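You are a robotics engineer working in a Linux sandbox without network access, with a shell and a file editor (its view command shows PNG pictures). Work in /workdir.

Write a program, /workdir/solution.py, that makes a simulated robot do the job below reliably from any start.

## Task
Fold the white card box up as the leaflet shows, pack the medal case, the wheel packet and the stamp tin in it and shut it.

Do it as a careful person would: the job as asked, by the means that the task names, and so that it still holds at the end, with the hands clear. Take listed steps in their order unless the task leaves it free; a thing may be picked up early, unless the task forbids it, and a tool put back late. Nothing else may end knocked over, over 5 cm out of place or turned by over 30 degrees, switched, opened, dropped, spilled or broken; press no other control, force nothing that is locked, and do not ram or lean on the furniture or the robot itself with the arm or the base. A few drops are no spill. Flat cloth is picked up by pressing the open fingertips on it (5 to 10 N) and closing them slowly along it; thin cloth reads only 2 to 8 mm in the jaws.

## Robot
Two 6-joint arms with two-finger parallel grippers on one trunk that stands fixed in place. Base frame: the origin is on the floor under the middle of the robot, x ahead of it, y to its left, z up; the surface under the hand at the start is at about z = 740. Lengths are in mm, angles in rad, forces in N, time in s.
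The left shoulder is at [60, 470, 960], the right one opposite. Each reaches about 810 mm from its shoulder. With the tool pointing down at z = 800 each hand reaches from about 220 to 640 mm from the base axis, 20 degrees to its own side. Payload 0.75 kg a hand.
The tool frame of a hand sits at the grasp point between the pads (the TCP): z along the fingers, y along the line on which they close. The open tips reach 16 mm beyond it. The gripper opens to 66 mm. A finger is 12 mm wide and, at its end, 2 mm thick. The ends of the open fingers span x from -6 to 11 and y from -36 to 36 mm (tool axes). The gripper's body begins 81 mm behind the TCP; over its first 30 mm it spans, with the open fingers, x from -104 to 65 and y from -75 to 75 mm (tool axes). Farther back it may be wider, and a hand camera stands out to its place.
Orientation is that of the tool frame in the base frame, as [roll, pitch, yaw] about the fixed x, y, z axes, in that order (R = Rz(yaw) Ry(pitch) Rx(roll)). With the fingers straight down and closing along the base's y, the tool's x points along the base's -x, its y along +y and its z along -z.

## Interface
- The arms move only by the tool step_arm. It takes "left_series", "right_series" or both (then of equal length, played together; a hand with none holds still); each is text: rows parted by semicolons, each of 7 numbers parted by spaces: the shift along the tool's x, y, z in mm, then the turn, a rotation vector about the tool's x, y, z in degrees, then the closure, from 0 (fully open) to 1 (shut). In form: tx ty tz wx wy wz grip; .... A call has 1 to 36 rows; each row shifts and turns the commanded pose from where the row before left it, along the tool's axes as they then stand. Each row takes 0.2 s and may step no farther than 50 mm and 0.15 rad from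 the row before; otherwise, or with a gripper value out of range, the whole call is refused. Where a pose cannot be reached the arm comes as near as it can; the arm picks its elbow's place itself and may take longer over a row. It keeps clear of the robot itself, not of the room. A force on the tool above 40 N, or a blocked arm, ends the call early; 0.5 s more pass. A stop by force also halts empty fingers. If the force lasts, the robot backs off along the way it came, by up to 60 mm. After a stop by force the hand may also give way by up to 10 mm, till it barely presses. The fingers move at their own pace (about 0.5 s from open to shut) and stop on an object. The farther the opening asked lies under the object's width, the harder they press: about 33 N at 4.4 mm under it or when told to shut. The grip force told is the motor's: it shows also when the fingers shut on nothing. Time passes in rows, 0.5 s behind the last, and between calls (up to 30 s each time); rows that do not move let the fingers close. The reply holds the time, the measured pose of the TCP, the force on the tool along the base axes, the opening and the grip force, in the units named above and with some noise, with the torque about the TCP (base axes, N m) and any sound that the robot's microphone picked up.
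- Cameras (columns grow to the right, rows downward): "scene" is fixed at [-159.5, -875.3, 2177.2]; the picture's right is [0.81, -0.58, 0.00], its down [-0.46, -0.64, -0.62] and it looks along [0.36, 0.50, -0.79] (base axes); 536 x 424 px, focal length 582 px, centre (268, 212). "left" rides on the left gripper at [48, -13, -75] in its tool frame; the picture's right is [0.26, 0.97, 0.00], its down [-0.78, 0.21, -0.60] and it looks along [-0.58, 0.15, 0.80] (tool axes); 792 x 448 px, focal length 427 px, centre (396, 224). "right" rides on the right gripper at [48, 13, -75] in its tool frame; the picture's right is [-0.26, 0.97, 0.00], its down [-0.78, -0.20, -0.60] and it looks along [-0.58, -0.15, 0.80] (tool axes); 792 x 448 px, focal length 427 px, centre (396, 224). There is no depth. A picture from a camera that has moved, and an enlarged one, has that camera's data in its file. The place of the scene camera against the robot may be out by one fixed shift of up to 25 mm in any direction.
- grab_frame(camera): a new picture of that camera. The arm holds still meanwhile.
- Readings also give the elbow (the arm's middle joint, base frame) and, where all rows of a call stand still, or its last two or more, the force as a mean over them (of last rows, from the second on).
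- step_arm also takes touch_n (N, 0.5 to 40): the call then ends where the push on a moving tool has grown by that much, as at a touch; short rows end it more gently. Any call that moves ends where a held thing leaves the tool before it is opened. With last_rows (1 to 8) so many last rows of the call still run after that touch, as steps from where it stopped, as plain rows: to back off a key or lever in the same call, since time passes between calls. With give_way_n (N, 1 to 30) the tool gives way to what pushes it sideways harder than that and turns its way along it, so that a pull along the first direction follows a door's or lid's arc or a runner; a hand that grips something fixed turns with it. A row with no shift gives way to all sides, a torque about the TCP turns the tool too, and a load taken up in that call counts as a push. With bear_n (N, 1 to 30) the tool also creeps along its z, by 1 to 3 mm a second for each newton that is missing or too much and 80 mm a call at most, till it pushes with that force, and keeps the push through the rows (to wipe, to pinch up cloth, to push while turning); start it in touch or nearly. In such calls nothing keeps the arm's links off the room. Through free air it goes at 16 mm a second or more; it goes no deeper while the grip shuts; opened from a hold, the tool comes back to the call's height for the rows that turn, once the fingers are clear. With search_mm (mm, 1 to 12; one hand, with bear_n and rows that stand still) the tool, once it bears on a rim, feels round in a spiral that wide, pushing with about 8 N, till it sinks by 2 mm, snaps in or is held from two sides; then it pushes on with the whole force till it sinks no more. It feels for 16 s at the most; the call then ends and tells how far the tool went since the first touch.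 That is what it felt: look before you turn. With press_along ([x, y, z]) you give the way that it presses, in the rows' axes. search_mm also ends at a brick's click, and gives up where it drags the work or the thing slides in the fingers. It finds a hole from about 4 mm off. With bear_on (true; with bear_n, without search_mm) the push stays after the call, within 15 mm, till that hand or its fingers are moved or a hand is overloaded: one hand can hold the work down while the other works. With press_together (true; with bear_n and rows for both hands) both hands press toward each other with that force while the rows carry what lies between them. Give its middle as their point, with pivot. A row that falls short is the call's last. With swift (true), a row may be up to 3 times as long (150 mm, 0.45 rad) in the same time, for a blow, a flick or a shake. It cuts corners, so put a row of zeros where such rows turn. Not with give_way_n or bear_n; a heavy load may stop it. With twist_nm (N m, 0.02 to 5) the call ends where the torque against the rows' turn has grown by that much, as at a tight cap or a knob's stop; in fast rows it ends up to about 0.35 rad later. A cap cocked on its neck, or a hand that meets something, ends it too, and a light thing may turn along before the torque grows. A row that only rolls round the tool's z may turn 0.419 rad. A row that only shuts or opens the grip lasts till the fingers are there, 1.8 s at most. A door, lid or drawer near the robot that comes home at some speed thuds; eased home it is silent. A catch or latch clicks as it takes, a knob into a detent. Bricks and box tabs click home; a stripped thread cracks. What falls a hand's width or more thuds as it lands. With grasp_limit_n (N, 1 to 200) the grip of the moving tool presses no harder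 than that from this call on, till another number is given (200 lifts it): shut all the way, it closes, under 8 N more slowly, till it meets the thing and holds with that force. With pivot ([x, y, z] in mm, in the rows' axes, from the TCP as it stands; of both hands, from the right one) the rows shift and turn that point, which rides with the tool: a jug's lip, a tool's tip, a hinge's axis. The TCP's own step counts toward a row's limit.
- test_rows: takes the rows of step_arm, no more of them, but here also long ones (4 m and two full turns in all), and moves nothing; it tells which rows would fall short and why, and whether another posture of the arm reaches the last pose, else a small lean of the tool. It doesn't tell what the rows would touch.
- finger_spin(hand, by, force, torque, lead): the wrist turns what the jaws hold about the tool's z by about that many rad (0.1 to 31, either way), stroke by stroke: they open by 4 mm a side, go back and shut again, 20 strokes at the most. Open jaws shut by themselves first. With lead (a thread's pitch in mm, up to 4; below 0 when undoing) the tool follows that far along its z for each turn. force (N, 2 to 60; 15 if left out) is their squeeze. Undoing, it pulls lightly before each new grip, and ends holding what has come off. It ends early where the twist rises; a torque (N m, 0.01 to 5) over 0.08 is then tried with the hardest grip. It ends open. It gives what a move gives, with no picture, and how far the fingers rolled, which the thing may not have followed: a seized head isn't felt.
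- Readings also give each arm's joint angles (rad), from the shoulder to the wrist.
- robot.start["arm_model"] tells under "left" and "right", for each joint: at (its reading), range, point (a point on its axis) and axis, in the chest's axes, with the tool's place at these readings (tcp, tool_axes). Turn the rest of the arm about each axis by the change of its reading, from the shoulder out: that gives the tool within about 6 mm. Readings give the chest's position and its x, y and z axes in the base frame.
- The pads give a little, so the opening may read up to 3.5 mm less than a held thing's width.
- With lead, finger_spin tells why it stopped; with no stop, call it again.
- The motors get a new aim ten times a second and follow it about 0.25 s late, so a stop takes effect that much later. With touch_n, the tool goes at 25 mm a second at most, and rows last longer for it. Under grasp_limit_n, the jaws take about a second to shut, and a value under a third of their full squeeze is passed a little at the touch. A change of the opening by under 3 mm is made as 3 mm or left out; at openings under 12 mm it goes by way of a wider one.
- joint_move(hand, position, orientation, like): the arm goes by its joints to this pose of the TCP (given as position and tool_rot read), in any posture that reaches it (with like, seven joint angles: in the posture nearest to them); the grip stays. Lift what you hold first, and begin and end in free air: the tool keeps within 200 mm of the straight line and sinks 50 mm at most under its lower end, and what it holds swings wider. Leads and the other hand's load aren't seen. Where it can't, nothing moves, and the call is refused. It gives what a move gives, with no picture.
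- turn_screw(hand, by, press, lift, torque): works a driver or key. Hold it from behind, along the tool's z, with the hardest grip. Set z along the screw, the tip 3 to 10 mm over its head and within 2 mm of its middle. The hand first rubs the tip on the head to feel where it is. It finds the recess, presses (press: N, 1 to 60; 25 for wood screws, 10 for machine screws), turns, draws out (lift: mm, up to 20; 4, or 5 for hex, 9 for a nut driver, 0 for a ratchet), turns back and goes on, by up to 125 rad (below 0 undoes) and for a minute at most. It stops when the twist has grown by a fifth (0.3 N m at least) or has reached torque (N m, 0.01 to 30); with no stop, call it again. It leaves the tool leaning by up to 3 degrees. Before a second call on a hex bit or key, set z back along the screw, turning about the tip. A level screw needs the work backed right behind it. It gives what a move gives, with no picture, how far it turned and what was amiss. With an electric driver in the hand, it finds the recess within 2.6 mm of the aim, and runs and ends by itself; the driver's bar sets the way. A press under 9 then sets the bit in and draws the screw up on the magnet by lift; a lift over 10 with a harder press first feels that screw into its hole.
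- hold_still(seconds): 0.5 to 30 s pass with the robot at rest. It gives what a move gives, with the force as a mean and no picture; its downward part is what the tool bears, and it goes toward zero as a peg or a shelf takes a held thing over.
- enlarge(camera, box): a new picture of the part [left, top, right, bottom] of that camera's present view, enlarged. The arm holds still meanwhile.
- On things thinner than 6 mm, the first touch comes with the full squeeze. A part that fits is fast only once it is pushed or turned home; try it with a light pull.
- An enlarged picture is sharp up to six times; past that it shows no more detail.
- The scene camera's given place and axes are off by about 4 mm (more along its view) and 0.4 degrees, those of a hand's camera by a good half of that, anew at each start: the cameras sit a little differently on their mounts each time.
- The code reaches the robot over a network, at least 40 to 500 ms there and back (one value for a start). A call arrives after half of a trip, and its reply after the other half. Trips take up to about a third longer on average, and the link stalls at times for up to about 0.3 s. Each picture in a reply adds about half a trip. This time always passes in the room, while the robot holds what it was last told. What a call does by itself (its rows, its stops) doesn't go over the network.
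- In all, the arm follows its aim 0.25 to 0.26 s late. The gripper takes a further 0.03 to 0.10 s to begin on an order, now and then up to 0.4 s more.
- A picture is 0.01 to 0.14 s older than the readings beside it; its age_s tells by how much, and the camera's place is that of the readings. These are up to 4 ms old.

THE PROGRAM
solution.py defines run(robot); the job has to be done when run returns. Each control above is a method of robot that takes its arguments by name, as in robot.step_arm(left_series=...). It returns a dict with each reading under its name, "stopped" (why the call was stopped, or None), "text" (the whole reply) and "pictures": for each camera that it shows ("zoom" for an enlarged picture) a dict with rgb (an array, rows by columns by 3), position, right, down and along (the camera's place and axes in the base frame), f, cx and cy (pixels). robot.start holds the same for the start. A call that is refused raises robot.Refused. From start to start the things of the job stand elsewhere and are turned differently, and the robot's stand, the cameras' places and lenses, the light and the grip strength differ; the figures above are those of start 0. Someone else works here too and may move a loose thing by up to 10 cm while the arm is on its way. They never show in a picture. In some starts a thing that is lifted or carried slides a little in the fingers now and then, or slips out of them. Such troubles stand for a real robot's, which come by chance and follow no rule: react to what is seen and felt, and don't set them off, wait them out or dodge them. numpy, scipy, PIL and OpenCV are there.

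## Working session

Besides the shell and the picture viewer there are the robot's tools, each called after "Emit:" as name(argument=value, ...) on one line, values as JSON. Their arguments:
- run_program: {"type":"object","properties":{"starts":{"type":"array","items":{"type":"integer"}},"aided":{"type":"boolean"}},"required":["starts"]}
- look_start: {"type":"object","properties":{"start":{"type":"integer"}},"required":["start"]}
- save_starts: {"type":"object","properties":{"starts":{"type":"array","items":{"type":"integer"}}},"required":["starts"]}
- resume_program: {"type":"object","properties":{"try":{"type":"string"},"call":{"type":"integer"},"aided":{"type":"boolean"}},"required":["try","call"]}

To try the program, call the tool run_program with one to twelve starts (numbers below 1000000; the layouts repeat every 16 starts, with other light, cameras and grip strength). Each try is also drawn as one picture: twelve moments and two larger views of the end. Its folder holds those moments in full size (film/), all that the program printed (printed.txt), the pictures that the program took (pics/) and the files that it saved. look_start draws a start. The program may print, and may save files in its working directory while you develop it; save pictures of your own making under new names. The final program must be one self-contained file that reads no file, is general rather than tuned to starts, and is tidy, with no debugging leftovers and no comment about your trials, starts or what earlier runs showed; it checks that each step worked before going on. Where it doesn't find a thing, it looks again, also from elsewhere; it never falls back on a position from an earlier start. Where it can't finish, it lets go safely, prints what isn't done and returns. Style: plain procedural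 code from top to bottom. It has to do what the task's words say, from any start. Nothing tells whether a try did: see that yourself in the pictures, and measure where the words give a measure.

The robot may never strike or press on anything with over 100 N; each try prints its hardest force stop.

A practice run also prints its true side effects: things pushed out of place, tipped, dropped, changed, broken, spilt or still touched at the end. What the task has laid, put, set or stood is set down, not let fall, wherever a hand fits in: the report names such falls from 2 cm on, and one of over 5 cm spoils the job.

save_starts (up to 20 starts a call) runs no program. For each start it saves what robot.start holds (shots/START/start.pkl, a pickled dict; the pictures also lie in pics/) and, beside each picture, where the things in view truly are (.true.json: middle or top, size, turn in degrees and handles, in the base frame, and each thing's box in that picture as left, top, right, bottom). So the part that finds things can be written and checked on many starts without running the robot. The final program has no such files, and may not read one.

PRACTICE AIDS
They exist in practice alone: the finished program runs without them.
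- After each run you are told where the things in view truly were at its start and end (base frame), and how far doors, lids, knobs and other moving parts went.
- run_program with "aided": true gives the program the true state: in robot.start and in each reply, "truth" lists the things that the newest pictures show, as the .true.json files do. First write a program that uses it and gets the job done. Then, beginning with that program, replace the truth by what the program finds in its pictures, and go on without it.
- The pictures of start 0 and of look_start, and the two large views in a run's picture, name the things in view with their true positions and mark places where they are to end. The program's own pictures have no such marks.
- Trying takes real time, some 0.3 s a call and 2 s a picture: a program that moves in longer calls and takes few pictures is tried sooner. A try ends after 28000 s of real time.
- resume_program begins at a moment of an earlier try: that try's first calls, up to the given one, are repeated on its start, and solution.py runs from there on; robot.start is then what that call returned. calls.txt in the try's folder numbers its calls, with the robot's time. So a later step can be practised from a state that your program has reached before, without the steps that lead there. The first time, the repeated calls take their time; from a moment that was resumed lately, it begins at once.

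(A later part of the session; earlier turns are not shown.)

```bash
cd /workdir && cat src/h_skills.py
```

```text
# ---------------------------------------------------------------- holding, pinching and pushing card

# Points on the edges of the shut fingers, from the middle of their tips.
SHUT = np.array([[np.interp(d, (0, 18, 42, 60), x), side * np.interp(d, (0, 18, 42, 60), (2, 12, 22, 28)), -d]
                 for x in ((-2, -9, -20, -22), (9, 13, 20, 22)) for side in (-1, 1) for d in range(0, 61, 3)])


def sprung(degrees):
    """About where a crease comes to rest after it was held at this angle."""
    return 0.6 * degrees - 4


def rocked(degrees):
    """The folds with the lid flat on the table and the rest of the blank tipped up."""
    return {'tilt': degrees, 'back': 0.0, 'lid': degrees}


def hold_pose(hold, height=CARD, push=NO_PUSH):
    spot, T, opening = hold
    return at(vec(*spot, height) - lowest_corner(T), T, opening, push)


def plan_pair(hand, options, steps_of, spots, headings=range(0, 360, 30)):
    """The best of the options for a hand, and how the other holds the card down at one of the spots meanwhile."""
    cost, option, swept = choose(hand, options, steps_of)
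    if option is None or not spots:
        return cost, hand, option, None
    steps = steps_of(option)
    shapes = [(Q, t, np.where(standing(Q, t), 3.0, -99.0)) for k in (0, len(steps) // 2, -1) for Q, t, _ in steps[k][1]]
    holds = [(0.5 * k + 0.04 * tilt + 0.08 * (56 - opening),
              (spot, axes(lean(tilt, level(heading)), roll * level(heading + 90)), opening))
             for k, spot in enumerate(spots) for tilt in (10, 25, 40) for heading in headings for roll in (1, -1)
             for opening in (56.0, 30.0, 8.0)]
    extra, hold, _ = choose(other_hand(hand), holds,
                            lambda each: [(hold_pose(each), shapes), (hold_pose(each, 60), shapes[:1])], swept)
    return cost + extra, hand, option, hold


def press(hand, hold, force=16.0, clear=14.0):
    """Press the card to the table with both finger tips, which touch nothing above the height clear."""
    travel(hand, hold_pose(hold, 110))
    move(hand, hold_pose(hold, clear))
    trim(hand)
    state['holder'], state['hold'] = hand, hold_pose(hold, CARD, -force * UP)
    move(hand, hold_pose(hold), state['hold'], step=3)


def braced(push):
    """The holder's move that keeps its hold and adds a push along the table, given in the box frame."""
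    p, R, opening, down = state['hold']
    return {state['holder']: [(p, R, opening, down + box_frame(state['box'])[0] @ push)]}


def unpress():
    move(state['holder'], raised(state['hold'], 0), raised(state['hold'], 110))
    if state['folds']['tilt']:
        state['folds'].update(tilt=0.0, lid=22.0)
    state['holder'] = None


def stages(course, step):
    """Sets of fold angles that lead through a course of such, in steps of at most so many degrees."""
    result = [{**state['folds'], **course[0]}]
    for goal in course[1:]:
        start = result[-1]
        count = int(np.ceil(max(abs(goal[name] - start[name]) for name in goal) / step + 1e-3))
        result += [{**start, **{name: start[name] + (goal[name] - start[name]) * (k + 1) / count for name in goal}}
                   for k in range(count)]
    return result


def pinch_pose(grip, folds, push=NO_PUSH):
    """The pose that pinches a panel at a spot, along a heading in the flat blank, steep enough to clear the table."""
    name, spot, heading, roll = grip
    Q, t = panel_frames({**state['folds'], **folds})[name]
    tip, T = Q @ vec(*spot, 0) + t, axes(Q @ level(heading), roll * Q[:, 2])
    lack = np.radians(47 * (1 - tip[2] / 110)) + np.arcsin(np.clip(T[2, 2], -1, 1))
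    if lack > 0:
        T = rot(lack * unit(np.cross(UP, T[:, 2]))) @ T
    return at(tip - 2.5 * T[:, 0], T, 0.0, push)


def lined_up(grip, folds, opening, farther=0.0):
    """The open hand before the edge that it is to pinch."""
    return backed(pinch_pose(grip, folds), (80 if grip[0] == 'top' else 50) + farther, opening)


def plan_pinch(hand, name, choices, course, opening, spots=(), headings=range(0, 360, 30)):
    """Plan to pinch a panel by one of the choices (price, spot, heading) and lead it through a course of folds."""
    shaped = [(folds, [card_shape(folds, NAMES)]) for folds in stages(course, 45)]

    def steps(grip):
        return [(pose, shaped[0][1]) for pose in (lined_up(grip, course[0], opening),
                                                  backed(pinch_pose(grip, course[0]), 0, opening))] \
            + [(pinch_pose(grip, folds), shapes) for folds, shapes in shaped]

    options = [(price, (name, spot, heading, roll)) for price, spot, heading in choices for roll in (1, -1)]
    return plan_pair(hand, options, steps, spots, headings)


def check_pinch(hand, name):
    if not 0.7 < jaws(hand) < 7:
        raise Trouble('the fingers do not hold the %s' % name.rstrip('+-'))


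def pinch(hand, grip, opening):
    pose = pinch_pose(grip, {})
    travel(hand, raised(lined_up(grip, {}, opening, 20), 25))
    move(hand, lined_up(grip, {}, opening))
    trim(hand)
    move(hand, backed(pose, 0, opening))
    move(hand, pose)
    check_pinch(hand, grip[0])


def lead(hand, grip, course, push_of=lambda folds: NO_PUSH):
    """Lead the pinched panel through a course of folds."""
    way = stages([{}, *course], 10)[1:]
    move(hand, *[pinch_pose(grip, folds, push_of(folds)) for folds in way], step=6)
    state['folds'] = way[-1]
    check_pinch(hand, grip[0])


def release(hand, opening=30.0):
    pose = pose_aimed(hand)
    move(hand, backed(pose, 0, opening), loose=True)
    move(hand, backed(pose, 75, opening), loose=True)


def poke(folds, name, spot, T):
    """Where the shut finger tips are when they touch a panel's outer face at spot.

    Gives the place of the tips, the way into the face, and how far from spot the fingers really touch."""
    Q, t = panel_frames({**state['folds'], **folds})[name]
    fingers = vec(*spot, 0) + SHUT @ T.T @ Q
    depth = np.where(within(PANELS[name][3], fingers), fingers[:, 2], -np.inf)
    place = np.maximum(Q @ vec(*spot, -CARD / 2 - depth.max()) + t, [-np.inf, -np.inf, 6])
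    return place, Q[:, 2], np.linalg.norm(fingers[depth.argmax(), :2] - spot)


def push_panel(name, top, targets, spots, force, seconds, giving=lambda angle: {}):
    """Push a panel on to the angle top with shut finger tips and keep it there, while the other hand holds the card.

    giving tells how other folds give way meanwhile."""
    start = state['folds'][name]
    course = [{**giving(angle), name: angle} for angle in (start - 14, (start + top) / 2, top)]
    shapes, options = [card_shape(folds, [name, *giving(top)]) for folds in course], []
    for target in targets:
        for tilt, heading, turn in np.ndindex(3, 12, 8):
            T = axes(lean(15 + 14 * tilt, level(30 * heading)), level(45 * turn))
            places, _, astray = zip(*[poke(folds, name, target, T) for folds in course])
            options.append((0.15 * (max(astray) + astray[-1]) + 0.5 * tilt, (target, T, places)))

    def steps(option):
        return [(at(place, option[1]), [shape]) for place, shape in zip(option[2], shapes)]

    def arc(angle, push=0.0):
        place, inward, _ = poke({**giving(angle), name: angle}, name, target, T)
        return at(place, T, 0.0, push * inward)

    hand, (target, T, _), hold = arrange(lambda: cheapest(plan_pair(each, options, steps, spots) for each in HANDS))
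    press(other_hand(hand), hold, 14)
    travel(hand, raised(arc(start - 14), 80))
    move(hand, raised(arc(start - 14), 20))
    trim(hand)
    move(hand, arc(start - 14), *[arc(start + (top - start) * k / 10, force * min(k / 4, 1)) for k in range(11)], step=4)
    wait(seconds)
    free = max(start - 14, sprung(top) - 22)
    move(hand, *[arc(angle) for angle in np.linspace(top, free, 8)], raised(arc(free), 80), step=6)
    state['folds'][name] = max(start + 6, sprung(top))
    unpress()


# ---------------------------------------------------------------- moving the goods


def grasp_pose(place, grip, opening, height=0.0):
    """The pose that holds a good at place, or this much higher."""
    turn, tilt, bank = grip
    T = rot_z(place[3] + turn) @ rot_x(np.radians(bank)) @ axes(lean(tilt, X), Y)
    return place[:3] + (6 + 0.35 * abs(bank) + height) * UP - TIP * T[:, 2] - 3 * T[:, 0], T, opening, NO_PUSH


def plan_good(name, goal):
    """The hand, its grip and the good's yaw at the goal, for taking a good to the place goal."""
    place, size, shapes = state['goods'].pop(name), GOODS[name], [card_shape({})]
    options = [(0.1 * abs(tilt) + 0.7 * abs(bank), ((turn, tilt, bank), goal + [0, 0, 0, flip - turn]))
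               for turn in np.arange(symmetry(name)) * 2 * np.pi / symmetry(name)
               for tilt in range(-40, 41, 10) for bank in (0, 12, -12) for flip in (0, np.pi)]

    def steps(option):
        return [(grasp_pose(where, option[0], opening, height), shapes) for where, opening, height in
                ((place, 66, 0), (place, 66, 80), *((option[1], size[1] + 6, height) for height in (120, 60, 0)))]

    plan = cheapest(plan_pair(hand, options, steps, ()) for hand in HANDS)
    state['goods'][name] = place
    return plan


def pick(name, goal):
    """Grasp a good in a way that allows setting it down at goal; gives the hand, its grip and the two places."""
    for _ in range(6):
        place = state['goods'][name]
        _, hand, option, _ = plan_good(name, goal)
        if option is None:
            raise Trouble('the %s is out of reach' % name)
        grip, end = option
        park(other_hand(hand))
        travel(hand, grasp_pose(place, grip, 66, 100))
        move(hand, grasp_pose(place, grip, 66, 36))
        trim(hand)
        seek_good(name, [take_view(hand)])
        seen = state['goods'][name]
        turn = wrap((seen[3] - place[3]) * symmetry(name)) / symmetry(name)
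        if np.linalg.norm((seen - place)[:2]) < 25 and abs(turn) < 0.25:
            place = vec(*seen[:3], place[3] + turn)
            move(hand, grasp_pose(place, grip, 66, 24), grasp_pose(place, grip, 66), step=4)
            move(hand, grasp_pose(place, grip, 0), grasp_limit_n=12)
            wait(1)
            if abs(jaws(hand) + 1 - GOODS[name][1]) > 4:
                raise Trouble('the fingers do not hold the %s' % name)
            return hand, grip, place, end
    raise Trouble('the %s does not stay in its place' % name)


def carry_good(hand, name, grip, start, end):
    """Carry the grasped good from start to above end, no higher than what lies between asks for."""
    (p0, R0, *_), (p1, R1, *_) = grasp_pose(start, grip, 0), grasp_pose(end, grip, 0)
    turns = np.linspace(inverse(hand, p0, R0, strict=False), inverse(hand, p1, R1, strict=False), 25)
    poses = [(p, forward(hand, q)[1], 0.0, NO_PUSH) for p, q in zip(np.linspace(p0, p1, 25), turns)]
    shapes, size = [card_shape({})], GOODS[name]
    lattice = np.array([[x, y, 0.25] for x in np.linspace(-0.5, 0.5, 7) for y in np.linspace(-0.5, 0.5, 4)])
    held = (start[:3] + lattice * size @ rot_z(start[3]).T - p0) @ R0

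    def lack(pose):
        q = inverse(hand, *pose[:2])
        load = np.c_[pose[0] + held @ pose[1].T, np.full(len(held), 9.0)]
        return 999 if q is None else tightness(np.vstack([load, balls(hand, q, size[1])]), shapes)

    heights = [min(range(16, 260, 10), key=lambda height: lack(raised(pose, height)) + 0.01 * height) for pose in poses]
    way = [raised(pose, max(heights[max(0, k - 1):k + 2])) for k, pose in enumerate(poses)]
    move(hand, way[0], step=6)
    move(hand, *way[1:], step=14)


def move_good(name, goal):
    """Pick a good up and set it down at the place goal."""
    hand, grip, start, end = pick(name, goal)
    del state['goods'][name]
    try:
        carry_good(hand, name, grip, start, end)
        trim(hand)
        pose = grasp_pose(end, grip, 0)
        expected = end + np.append(pose_now(hand)[0] - pose[0], 0)
        seen, quality = find_good(take_view(hand), name, expected[2])
        if quality > 0.7:
            end = end - np.append(np.clip((seen - expected)[:2], -25, 25), [0, 0])
        move(hand, (vec(*grasp_pose(end, grip, 0)[0][:2], pose_aimed(hand)[0][2]), *pose[1:]))
        move(hand, grasp_pose(end, grip, 0, 10), step=6)
        trim(hand)
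        move(hand, grasp_pose(end, grip, 0), step=3)
        move(hand, grasp_pose(end, grip, GOODS[name][1] + 6), loose=True)
        move(hand, grasp_pose(end, grip, GOODS[name][1] + 6, 75), loose=True, grasp_limit_n=200)
    finally:
        state['goods'][name] = vec(*tips(pose_now(hand))[:2], goal[2], end[3])
    seek_good(name, [take_view(hand)])


# ---------------------------------------------------------------- moving the box

RIM = np.array([[side * x, y, CARD] for side in (1, -1) for x, y in ((85, -190), (135, -140), (135, 135), (122, 260),
                                                                     (65, 325))])


def places_between(start, goal, count):
    return start + np.outer(np.linspace(0, 1, count), np.append((goal - start)[:2], wrap(goal[2] - start[2])))


def rim(box):
    R, origin = box_frame(box)
    return origin + RIM @ R.T


def room_for(box):
    """Whether the box would lie on the table and off the leaflet at this place."""
    R, origin = box_frame(box)
    return cdist(origin + np.outer((-110, 0, 190), R @ Y), state['table']).min(1).max() < 45 \
        and all(gaps(rim(box), Q[None], t[None], *span).min() > 25 for Q, t, *span in state['leaflet'])


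def work_places():
    """Places for the box, the handiest first."""
    way = state['way']
    places = sorted(((x, y, turn) for x in range(335, 490, 25) for y in range(-155, 95, 35)
                     for turn in np.radians(np.arange(-24, 25, 12))),
                    key=lambda each: np.linalg.norm((each - vec(410, -50, 0)) * [1, 0.5, 150]))
    places = [vec(x, way * y, wrap(turn + np.arccos(way))) for x, y, turn in places]
    return [place for place in places if room_for(place)] or [state['box']]


def way_gaps(points, goal):
    """How far points lie from the card's way to the place goal, and from where a hand works before its front there."""
    before = goal - 110 * box_frame(goal)[0] @ Y
    return np.min([card_gaps(points, box) for box in (*places_between(state['box'], goal, 6), before)], axis=0)


def clear_way(goal):
    """Put aside the goods that lie where the box is to go."""
    def put_aside(name):
        place, spots = state['goods'][name], state['table']
        others = [each[:3] for other, each in state['goods'].items() if other != name]
        spots = spots[np.abs(cdist(spots, [shoulder(hand) for hand in HANDS]).min(1) - 440) < 130]
        room = np.min([way_gaps(spots, goal).clip(0, 80), cdist(spots, others).min(1) - 35]
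                      + [gaps(spots, Q[None], t[None], *span)[:, 0] - 20 for Q, t, *span in state['leaflet']], axis=0)
        for k in np.argsort(0.04 * np.linalg.norm(spots - place[:3], axis=1) - room):
            if room[k] > 50 and plan_good(name, np.append(spots[k], 0))[0] < EASY:
                return move_good(name, np.append(spots[k], 0))
        raise Trouble('there is no room for the %s' % name)

    for name in GOODS:
        insist('put the %s aside' % name, lambda attempt: put_aside(name),
               lambda: way_gaps(good_corners(name, state['goods'][name]), goal).min() > 12, 2, False, None)


def can_carry():
    """Whether the flap stands high enough to be pinched."""
    Q, t = panel_frames(state['folds'])['flap']
    return (Q @ vec(0, 305, 0) + t)[2] > (16 if state['folds']['flap'] > 35 else 28)


def carried(pose, box):
    """A pose as it would be if the box took the hand along to the place box."""
    (R0, origin0), (R1, origin1) = box_frame(state['box']), box_frame(box)
    return origin1 + R1 @ R0.T @ (pose[0] - origin0), R1 @ R0.T @ pose[1], pose[2], pose[3]


def plan_carry(goal):
    """The grip on the flap by which the box can be drawn to the place goal, or None."""
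    options = [(0.1 * abs(turn), ('flap', (0, 305), turn - 90, roll)) for turn in range(-45, 46, 15) for roll in (1, -1)]
    return choose(state['lid hand'], options,
                  lambda grip: [(carried(backed(pinch_pose(grip, {}), distance, 40), box), [])
                                for box in places_between(state['box'], goal, 3) for distance in (0, 75)])[1]


def carry_box(goal):
    """Pinch the flap and draw the box over the table to the place goal."""
    hand, grip = state['lid hand'], plan_carry(goal)
    if grip is None:
        raise Trouble('the flap is out of reach')
    pinch(hand, grip, 40)
    move(hand, *[carried(pinch_pose(grip, {}), box) for box in places_between(state['box'], goal, 7)])
    state['box'] = goal
    release(hand, 40)


def shoved(spot, stroke):
    """Where the flat blank ends when a finger tip at a spot on its edge makes a stroke, both in the box frame."""
    turn = 0.0
    for _ in range(6):
        arm = rot_z(turn) @ (spot - vec(0, 68, 0))
        turn += np.cross(arm, stroke / 6)[2] / (150 ** 2 + arm @ arm)
    R, origin = box_frame(state['box'])
    return vec(*(origin + R @ (spot + stroke - rot_z(turn) @ spot))[:2], wrap(state['box'][2] + turn))


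def digs_in(hand, pose, way):
    """Whether the table's friction would bend the arm downward, were its finger tips to slide along way."""
    q = inverse(hand, *pose[:2])
    if q is None:
        return True
    give = compliance(hand, q)[2]
    return give @ way > 0.55 * give[2]


def nudge_box(goal):
    """Shove the flat blank toward the place goal, with the shut finger tips against its edge."""
    edges = [(vec(x, y, 0), -90 * np.sign(y)) for x in (-45, 0, 45) for y in (-184, 323)] \
        + [(vec(side * (122 if y > 150 else 134), y, 0), 90 + 90 * side) for side in (1, -1)
           for y in (-100, -45, 0, 45, 100, 200, 240)]
    shoves = [(spot, level(heading + slant), distance, shoved(spot, distance * level(heading + slant)))
              for spot, heading in edges for slant in (-18, 0, 18) for distance in (40, 80, 120, 160)]
    shoves = [(np.linalg.norm(rim(each[3]) - rim(goal), axis=1).mean(), each) for each in shoves
              if abs(wrap(each[3][2] - state['box'][2])) < 0.3 and room_for(each[3])]
    least = min((miss for miss, _ in shoves), default=0)
    options = [(0.3 * (miss - least) + 0.1 * abs(tilt - 10) + 0.15 * abs(bank),
                (shove, rot(np.radians(bank) * shove[1]) @ axes(lean(tilt, shove[1]), rot_z(turn) @ shove[1])))
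               for miss, shove in shoves for tilt in (-35, -20, -5, 10) for bank in (0, 25, -25)
               for turn in np.radians([90, 270])]

    def pose(option, part, height, push=0.0):
        (spot, way, distance, _), T = option
        return at(spot + (part * (distance + 24) - 26) * way + height * UP - lowest_corner(T), T, 0.0,
                  push * (0.7 * way - UP))

    def steps(hand, option):
        if digs_in(hand, pose(option, 0, 0), box_frame(state['box'])[0] @ option[0][1]):
            return []
        return [(pose(option, part, height), []) for part in (0, 1) for height in (3, 80)]

    _, hand, option, _ = cheapest(plan_pair(each, options, lambda option: steps(each, option), ()) for each in HANDS)
    if option is None:
        raise Trouble('the edge of the blank is out of reach')
    park(other_hand(hand))
    travel(hand, pose(option, 0, 80))
    move(hand, pose(option, 0, 12))
    trim(hand)
    move(hand, pose(option, 0, 0), pose(option, 0, 0, 4), pose(option, 1, 0, 4), step=5)
    move(hand, pose(option, 0.95, 4), pose(option, 0.9, 80))
    state['box'] = option[0][3]


def shift_box(goal):
    """Bring the box to the place goal or, as long as it lies flat, nearer to it."""
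    clear_way(goal)
    if can_carry():
        carry_box(goal)
    else:
        nudge_box(goal)
    look()


def better_place(plan, bound):
    """A place for the box at which a plan costs less than bound, or None."""
    here, goal = state['box'], None
    for k, place in enumerate(work_places()[:120]):
        if bound < EASY - 6 + 0.1 * k:
            break
        state['box'] = place
        cost = plan()[0] + 0.05 * k
        state['box'] = here
        if cost < bound and (not can_carry() or plan_carry(place)):
            goal, bound = place, cost
    return goal


def arrange(plan):
    """Make a plan, which gives its cost first; where that is high, first move the box to where it is lower."""
    best = plan()
    for _ in range(2 if can_carry() else 4):
        goal = better_place(plan, best[0] - 6) if best[0] > EASY else None
        if goal is None:
            break
        shift_box(goal)
        best = plan()
    if best[0] == np.inf:
        raise Trouble('the hands cannot get at the card')
    return best[1:]
```

```bash
cd /workdir && cat src/i_job.py
```

```text
# ---------------------------------------------------------------- folding the box

SIGNS = {'+': 1, '-': -1}
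LID_SPOTS = [(0, 190), (30, 190), (-30, 190)]
BASE_SPOTS = [(0, 0), (0, 30), (0, -30), (30, 0), (-30, 0)]


def pry_lid(attempt):
    """Lift the flat lid by pressing a pad against the edge of a wing, and crease it so that it stays off the table."""
    hand, force, top = state['lid hand'], min(10.0 + 1.5 * attempt, 14.0), 68

    def pose(option, angle, out=0.0, height=0.0, inward=0.0, upward=0.0):
        side, T = option
        Q, t = panel_frames({'lid': angle})['lid']
        normal = vec(0.367 * side, 0.93, 0)
        return pad_at(t + Q @ (vec(100 * side, 269.3, -CARD / 2) + out * normal) + height * UP, T, -normal, 30.0,
                      Q @ (upward * UP - inward * normal))

    def plan(side):
        normal = vec(0.367 * side, 0.93, 0)
        along = np.cross(UP, normal)
        Q = rot(np.radians(6) * along)
        options = [(0.1 * abs(tilt) + (2 if side == state['way'] * (-1) ** attempt else 0),
                    (side, axes(Q @ lean(tilt, along), roll * Q @ normal)))
                   for tilt in range(-20, 21, 10) for roll in (1, -1)]
        return plan_pair(hand, options, lambda each: [(pose(each, angle), [card_shape({'lid': min(angle, 55)}, NAMES)])
                                                      for angle in (0, 30, 55)], [(33 * side, 108)], [90])

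    _, option, hold = arrange(lambda: cheapest(plan(side) for side in (1, -1)))
    travel(hand, pose(option, 0, 10, 90))
    move(hand, pose(option, 0, 10, 12))
    trim(hand)
    press(other_hand(hand), hold, 15)
    move(hand, pose(option, 0, 10), pose(option, 0, 10, upward=-8), step=3)
    move_both({hand: [pose(option, 0, inward=force, upward=-6)],
               **braced(0.5 * force * vec(0.367 * option[0], 0.93, 0))}, step=3)
    move(hand, *[pose(option, angle, inward=force * min(1, 1.6 - angle / 65), upward=min(angle / 15, 1.3))
                 for angle in (0, 0, 2, 4, 7, 10, *np.linspace(15, top, 9))], step=4)
    wait(20)
    move_both({hand: [pose(option, 0.7 * top, inward=3), pose(option, 0.6 * top, 10), pose(option, 0.6 * top, 25, 40)],
               **braced(NO_PUSH)}, step=4)
    state['folds']['lid'] = 31.0
    unpress()


def crease_lid(attempt):
    """Make the lid stand higher than it does."""
    if not can_carry():
        return pry_lid(attempt)
    top = np.clip(state['folds']['lid'] / 0.6 + 42, 70, 100)
    course = [{}, {'back': 0, 'lid': top, 'flap': state['folds']['flap'] + 5}]
    hand, grip, hold = arrange(lambda: plan_pinch(state['lid hand'], 'flap', [(0, (0, 305), -90)], course, 40,
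                                                  [(0, 108), (0, 55)]))
    pinch(hand, grip, 40)
    press(other_hand(hand), hold)
    lead(hand, grip, course[1:])
    wait(20)
    lead(hand, grip, [{'lid': sprung(top) - 5}])
    release(hand, 40)
    unpress()


def rock(hold):
    """Press the creased lid flat, which tips the rest of the blank up so that its panels can be pinched."""
    press(state['lid hand'], hold, 16, 60)
    state['folds'].update(rocked(13))
    look([state['front hand']])
    if state['folds']['tilt'] < 8:
        unpress()
        look()
        crease_lid(0)
        raise Trouble('the blank does not tip up')


def roll_side(sign):
    """Fold a side wall up and over by turning the wrist, with its front ear for a handle."""
    side, top = 'side' + sign, 155
    choices = [(0.3 * (15 - turn), (116 * SIGNS[sign], -118), 90 + turn * SIGNS[sign]) for turn in (15, 8, 0)]
    course = [rocked(13), {**rocked(22), 'front ear' + sign: 0}, {side: top}]
    hand, grip, hold = arrange(lambda: plan_pinch(state['front hand'], 'front ear' + sign, choices, course, 60,
                                                  LID_SPOTS))
    rock(hold)
    pinch(hand, grip, 60)
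    lead(hand, grip, course[1:])
    wait(25)
    lead(hand, grip, [{side: 100}, {side: sprung(top), **rocked(17)}])
    release(hand)
    unpress()


def raise_side(sign, attempt):
    if state['folds']['side' + sign] < 50:
        return roll_side(sign)
    push_panel('side' + sign, 146, [(126 * SIGNS[sign], y) for y in (0, -40, 40)],
               [(-40 * SIGNS[sign], y) for y in (0, 45, -45)] + [(0, 55), (0, -55)], 3, 30)


def fold_ear(name, attempt):
    side, end = SIGNS[name[-1]], -1 if name.startswith('front') else 1
    push_panel(name, min(156 + 6 * attempt, 166), [(97 * side, 125.5 * end - 2.5)],
               [(-20 * side, -20 * end), (20 * side, -45 * end), (-40 * side, 30 * end), (-40 * side, -45 * end)], 1, 25)


def straighten_side(sign, attempt):
    push_panel('side' + sign, 96 + 2 * attempt, [(126 * SIGNS[sign], y) for y in (0, -40, 40)],
               [(-30 * SIGNS[sign], y) for y in (0, 45, -45)] + [(0, 45), (0, -45)], 3, 10 + 10 * min(attempt, 2))


def crease_front(attempt):
    """Pinch the inner wall so deep that its own crease stays flat, and crease the top and the foot of the front wall."""
    choices = [(0.2 * abs(turn), (0, -131), 90 + turn) for turn in range(-30, 31, 15)]
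    rolled, lifted = {'front': 6, 'top': 122}, {'front': 66, 'top': 62}
    course = [rocked(13), {'tilt': 0, 'lid': 20, 'front': 8, 'top': 50, 'inner': 0}, rolled, lifted]

    def plan():
        first = plan_pinch(state['front hand'], 'top', choices, course[:1], 60, LID_SPOTS)
        second = plan_pinch(state['front hand'], 'top', choices, course, 60)
        third = plan_pinch(state['front hand'], 'top', [(0, *second[2][1:3])] if second[2] else [],
                           [rolled, lifted], 0, [(0, 108), (0, 60)])
        return max(first[0], second[0], third[0]), *second[1:3], first[3], third[3]

    hand, grip, lid_hold, back_hold = arrange(plan)
    rock(lid_hold)
    pinch(hand, grip, 60)
    tilt = state['folds']['tilt']
    unpress()
    state['folds']['tilt'] = tilt
    lead(hand, grip, course[1:2])
    press(state['lid hand'], back_hold)
    lead(hand, grip, [rolled], lambda folds: -3 * UP)
    wait(25)
    move_both(braced(-3 * Y))
    lead(hand, grip, [lifted], lambda folds: 6 * Y)
    wait(20)
    lead(hand, grip, [{'front': 36, 'top': 66}])
    move_both(braced(NO_PUSH))
    release(hand)
    unpress()


def front_axes(tilt):
    return axes(lean(tilt, Y), state['way'] * Y)


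def front_pad(angle, radius, push):
    """The outer pad of the open hand pushing on the front wall."""
    Q, t = panel_frames({'front': angle})['front']
    return pad_at(t + Q @ vec(0, -81.5 - radius, -CARD / 2), front_axes(50), Y, 66.0, push * Q[:, 2])


def tuck_pose(dip, height):
    """The outer tip on the front wall at this height, the inner one on the inner wall, which dips below level."""
    a = np.radians(dip)
    y, z = 8.3 + 33 * np.cos(a) + 1.5 * np.sin(a), 49.5 - height - 33 * np.sin(a) + 1.5 * np.cos(a)
    return pad_at(vec(0, -83, height), front_axes(np.degrees(np.arctan2(z, y))), Y, np.hypot(y, z), 3 * Y)


def astride(y, z, tilt, opening, down=0.0):
    """The hand astride the front wall."""
    T = front_axes(tilt)
    return at(vec(0, y, z) - 3.5 * T[:, 0], T, opening, -down * UP)


def tuck_front(attempt):
    """Raise the front wall, roll the inner wall over the ears and squeeze its tabs into their slots."""
    hand, start = state['front hand'], state['folds']['front']
    rolled = start > 75 and state['folds']['top'] + state['folds']['inner'] > 145
    shapes = [card_shape({'front': 90, 'top': 90, 'inner': 90}, NAMES)]

    def steps(_):
        return [(pose, shapes) for pose in (front_pad(min(start, 80) - 10, 40, 0), tuck_pose(-25, 26),
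                                            astride(-79, 17, -14, 30))]

    hold = arrange(lambda: plan_pair(hand, [(0, 'astride')], steps, [(0, 42), (0, 48)]))[2]
    press(other_hand(hand), hold, 18)
    if rolled:
        travel(hand, astride(-66, 100, 0, 54))
        trim(hand)
        move(hand, astride(-66, 22, 0, 54), astride(-75, 20, 0, 14), step=5, loose=True)
    else:
        first = front_pad(min(start, 80) - 10, 40, 0)
        outside = (first[0] - 30 * box_frame(state['box'])[0] @ Y, *first[1:])
        travel(hand, raised(outside, 70))
        move(hand, outside, first, step=6)
        trim(hand)
        rising = [front_pad(a, r, (a - 30) / 20) for a, r in ((35, 37), (45, 37), (55, 37), (65, 37), (75, 37),
                                                              (83, 35), (89, 32)) if a > min(start, 80)]
        extra = follow(hand, rising, 8)
        tucking = [tuck_pose(*each) for each in ((-25, 26), (-10, 26), (5, 25), (20, 24), (35, 23), (48, 22))]
        extra = follow(hand, [pad_at(vec(0, -83, 27), front_axes(52), Y, 66.0, 3 * Y), *tucking], 12, extra)
        move(hand, (*tucking[-1][:2], 14.0, tucking[-1][3] + extra), loose=True)
        wait(1)
    state['folds'].update(front=90.0, top=90.0, inner=90.0)
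    state['clicked'] = False
    move(hand, astride(-75, 20, 0, 28), step=3, loose=True)
    for tilt in (-12, -16, -20):
        move(hand, astride(-79, 17, -14, 30, 2), step=3, loose=True)
        move(hand, astride(-79, 17, -14, 0, 2), loose=True)
        # Rocking the squeezing hand upright lifts the tabs over the base; rocking it back draws them into the slots.
        move(hand, astride(-79, 17, -8, 0, 2), astride(-77.5, 17, -2, 0, 2), astride(-77, 17, 2, 0, 2), step=2, loose=True)
        move(hand, *[astride(-78 + 0.25 * each, 17, each, 0, 8) for each in (-3, -7, tilt)], step=1.5, loose=True)
        move(hand, astride(-75, 20, 0, 28), step=3, loose=True)
        if state['clicked']:
            break
    move(hand, astride(-75, 100, 0, 34), loose=True)
    unpress()


def roll_wing(sign, attempt):
    """Fold a wing of the lid over by turning the wrist."""
    if state['folds']['lid'] + state['folds']['back'] < 15:
        return crease_lid(attempt)
    name, top, lid = 'wing' + sign, 112, state['folds']['lid']
    choices = [(0.2 * abs(15 - turn), (108 * SIGNS[sign], 248), -90 - turn * SIGNS[sign]) for turn in (0, 15, 30)]
    course = [{}, {'lid': 44}, {name: top}]
    hand, grip, hold = arrange(lambda: plan_pinch(state['lid hand'], name, choices, course, 40, BASE_SPOTS))
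    press(other_hand(hand), hold)
    pinch(hand, grip, 40)
    lead(hand, grip, course[1:])
    wait(15)
    lead(hand, grip, [{name: sprung(top)}, {'lid': max(lid, 30)}])
    release(hand)
    unpress()


def fold_flap(attempt):
    """Pinch the flap and fold it so far that it will spring against the front wall from inside."""
    if not can_carry():
        return crease_lid(attempt)
    top = 108 + 8 * attempt if state['folds']['flap'] < 62 else 25
    course = [{}, {'back': 0, 'lid': 7, 'flap': top}]
    choices = [(0.2 * abs(turn), (0, 306), turn - 90) for turn in range(-30, 31, 15)]
    hand, grip, hold = arrange(lambda: plan_pinch(state['lid hand'], 'flap', choices, course, 40, BASE_SPOTS))
    press(other_hand(hand), hold)
    pinch(hand, grip, 40)
    lead(hand, grip, course[1:])
    wait(25)
    lead(hand, grip, [{'flap': 62}])
    release(hand)
    unpress()


def press_wing(sign, attempt):
    """Press a wing down on the lid, which sinks to the table under it."""
    lid = state['folds']['lid']
    push_panel('wing' + sign, min(154 + 4 * attempt, 162), [(112 * SIGNS[sign], y) for y in (195, 182, 210)], BASE_SPOTS,
               4 + attempt, 25, lambda angle: {'back': 0, 'lid': np.interp(angle, (80, 112), (lid, 0))})
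    state['folds']['lid'] = min(lid, 8)


def crease_back(attempt):
    """Draw the lid up by its flap, keeping it taut so that the back wall folds and the lid stays straight."""
    top = min(82 + 4 * attempt, 88)
    course = [{}, {'back': 25, 'lid': 10}, {'back': top, 'lid': 6, 'flap': state['folds']['flap'] - 14}]
    choices = [(0.2 * abs(turn), (0, 303), turn - 90) for turn in range(-30, 31, 15)]
    hand, grip, hold = arrange(lambda: plan_pinch(state['lid hand'], 'flap', choices, course, 40, [(0, 52), (0, 40)]))
    press(other_hand(hand), hold, 17)
    pinch(hand, grip, 40)
    lead(hand, grip, course[1:], lambda folds: -9 * min(1, folds['back'] / 20) * lean(90 - folds['back'] - 10, -Y))
    wait(25)
    lead(hand, grip, [{'back': sprung(top), 'lid': 14}])
    release(hand)
    unpress()


def fold_box():
    folds = lambda name: state['folds'][name]
    clear_way(work_places()[0])
    insist('lift the lid off the table', crease_lid, lambda: folds('lid') > 24)
    shift_box(work_places()[0])
    for sign in SIGNS:
        insist('raise the side walls', lambda k: raise_side(sign, k), lambda: folds('side' + sign) > 65)
    for name in NAMES[3:7]:
        insist('fold the ears in', lambda k: fold_ear(name, k), lambda: folds(name) > 80)
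    for sign in SIGNS:
        insist('set the side walls upright', lambda k: straighten_side(sign, k), lambda: folds('side' + sign) > 80, 1, False)
    insist('crease the front wall', crease_front, lambda: folds('front') > 22 and folds('top') + folds('inner') > 50, 2, False)
    insist('lock the front wall', tuck_front, lambda: folds('front') > 82 and folds('top') + folds('inner') > 168, 2, False)
    for sign in SIGNS:
        insist('fold the wings up', lambda k: roll_wing(sign, k), lambda: folds('wing' + sign) > 48)
    insist('fold the flap', fold_flap, lambda: 48 < folds('flap') < 78, 2, False)
    for sign in SIGNS:
        insist('fold the wings in', lambda k: press_wing(sign, k), lambda: folds('wing' + sign) > 87, 2, False)
    insist('raise the back wall', crease_back, lambda: folds('back') > 32, 3, False)


# ---------------------------------------------------------------- packing and shutting

SLOTS = {'wheel packet': (-22, 31), 'stamp tin': (-31, -26), 'medal case': (43, -23)}


def packed(name):
    R, origin = box_frame(state['box'])
    corners = (good_corners(name, state['goods'][name]) - origin) @ R
    return np.all(np.abs(corners[:, :2] - [0, 4]) < [77.5, 71])


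def slot(name):
    """A good's place in the box, which is on the side that it comes from."""
    R, origin = box_frame(state['box'])
    x, y = state['way'] * vec(*SLOTS[name])
    return np.append(origin + R @ vec(x, state['wheel side'] * y + 2, CARD), state['box'][2])


def plan_packing():
    """The cost of the hardest of the moves that pack the box and shut it."""
    before, cost = dict(state['goods']), plan_shutting()[0]
    for name in GOODS:
        cost = max(cost, plan_good(name, slot(name))[0]) if cost < np.inf else cost
        state['goods'][name] = slot(name)
    state['goods'] = before
    return (cost,)


def closing_pose(back, lid, forth=0.0, down=0.0, off=0.0):
    """The upper tip of the open hand on the lid's outer face, the lower one no nearer than the back wall."""
    Q, t = panel_frames({'back': back, 'lid': lid})['lid']
    point = t + Q @ vec(0, 129.7 + 52, -2.5 - off)
    tilt = min(62, np.degrees(np.arccos(np.clip((83.5 - point[1]) / 66, 0, 1))))
    T = axes(lean(tilt, -Y), state['way'] * Y)
    return at(point + 33 * state['way'] * T[:, 1] - 3.5 * T[:, 0], T, 66.0, -forth * Y - down * UP)


def front_tip(y, z, tilt, forth=0.0, down=0.0):
    T = front_axes(tilt)
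    return at(vec(0, y - 2, z) - 3.5 * T[:, 0], T, 0.0, forth * Y - down * UP)


def behind_lid(height):
    """The open hand well behind the back wall, from where it can reach in under the lid."""
    p, *rest = closing_pose(state['folds']['back'], state['folds']['lid'], off=10)
    return p + box_frame(state['box'])[0] @ vec(0, 105 - state['folds']['back'] / 3, height), *rest


def plan_shutting():
    pusher = (behind_lid(50), closing_pose(state['folds']['back'], state['folds']['lid']), closing_pose(90, 28),
              closing_pose(90, 92), backed(closing_pose(90, 60), 60))
    stop = (front_tip(-135, 110, 40), front_tip(-83, 42, 45), front_tip(-70, 56, 30))
    return (max(judge(state[hand], [(pose, []) for pose in poses])[0]
                for hand, poses in (('lid hand', pusher), ('front hand', stop))),)


def shut_lid(attempt):
    """One hand swings the back wall and the lid over; the other keeps the box in place and guides the flap in."""
    pusher, stop = state['lid hand'], state['front hand']
    back, lid = state['folds']['back'], state['folds']['lid']
    travel(stop, front_tip(-130, 90, 45))
    move(stop, front_tip(-92, 42, 45))
    trim(stop)
    move(stop, front_tip(-83, 42, 45))
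    travel(pusher, behind_lid(50))
    move(pusher, behind_lid(15), closing_pose(back, lid, off=10))
    trim(pusher)
    move(pusher, closing_pose(max(back, 50), lid), closing_pose(70, lid + 4, 1, 1), step=4)
    move_both({pusher: [closing_pose(90, max(28, lid + 10), 3, 2)], stop: [front_tip(-83, 42, 45, 3, 1)]}, step=4)
    move(pusher, closing_pose(90, 45, 3, 3), closing_pose(90, 60, 2, 3), step=3)
    move_both({pusher: [closing_pose(90, 60, 0, 3)], stop: [front_tip(-88, 42, 45), front_tip(-108, 56, 32)]}, step=3)
    move(pusher, closing_pose(90, 69, 0, 3), step=3)
    move_both({pusher: [closing_pose(90, 69, 4, 3)], stop: [front_tip(-70, 56, 30, 4)]}, step=3)
    move(pusher, closing_pose(90, 81, 4, 6), step=3)
    move_both({pusher: [closing_pose(90, 81, 0, 6)], stop: [front_tip(-80, 62, 30), front_tip(-95, 70, 35)]}, step=3)
    move(pusher, closing_pose(90, 92, 0, 10), step=3)
    wait(20)
    state['folds'].update(back=90.0, lid=90.0, flap=90.0)
    move_both({pusher: [closing_pose(90, 60), backed(closing_pose(90, 60), 60)],
               stop: [backed(front_tip(-95, 70, 35), 60)]}, step=4)


def insist(what, action, done, tries=4, needed=True, check=look):
    """Do an action, which is told how often it was tried before, until done says that it has worked."""
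    for attempt in range(tries):
        if done():
            return
        try:
            action(attempt)
            if check:
                check()
        except (Trouble, state['robot'].Refused) as trouble:
            print('Trying to %s: %s.' % (what, trouble))
            let_go()
            look()
    if needed and not done():
        raise Failure('could not %s' % what)


def run(robot):
    begin(robot)
    survey()
    job()


def job():
    fold_box()
    arrange(plan_packing)
    for name in GOODS:
        insist('pack the ' + name, lambda k: move_good(name, slot(name)), lambda: packed(name), check=None)
    look()
    insist('shut the lid', shut_lid, lambda: state['folds']['back'] + state['folds']['lid'] > 175, 1)
    park(*HANDS)
```

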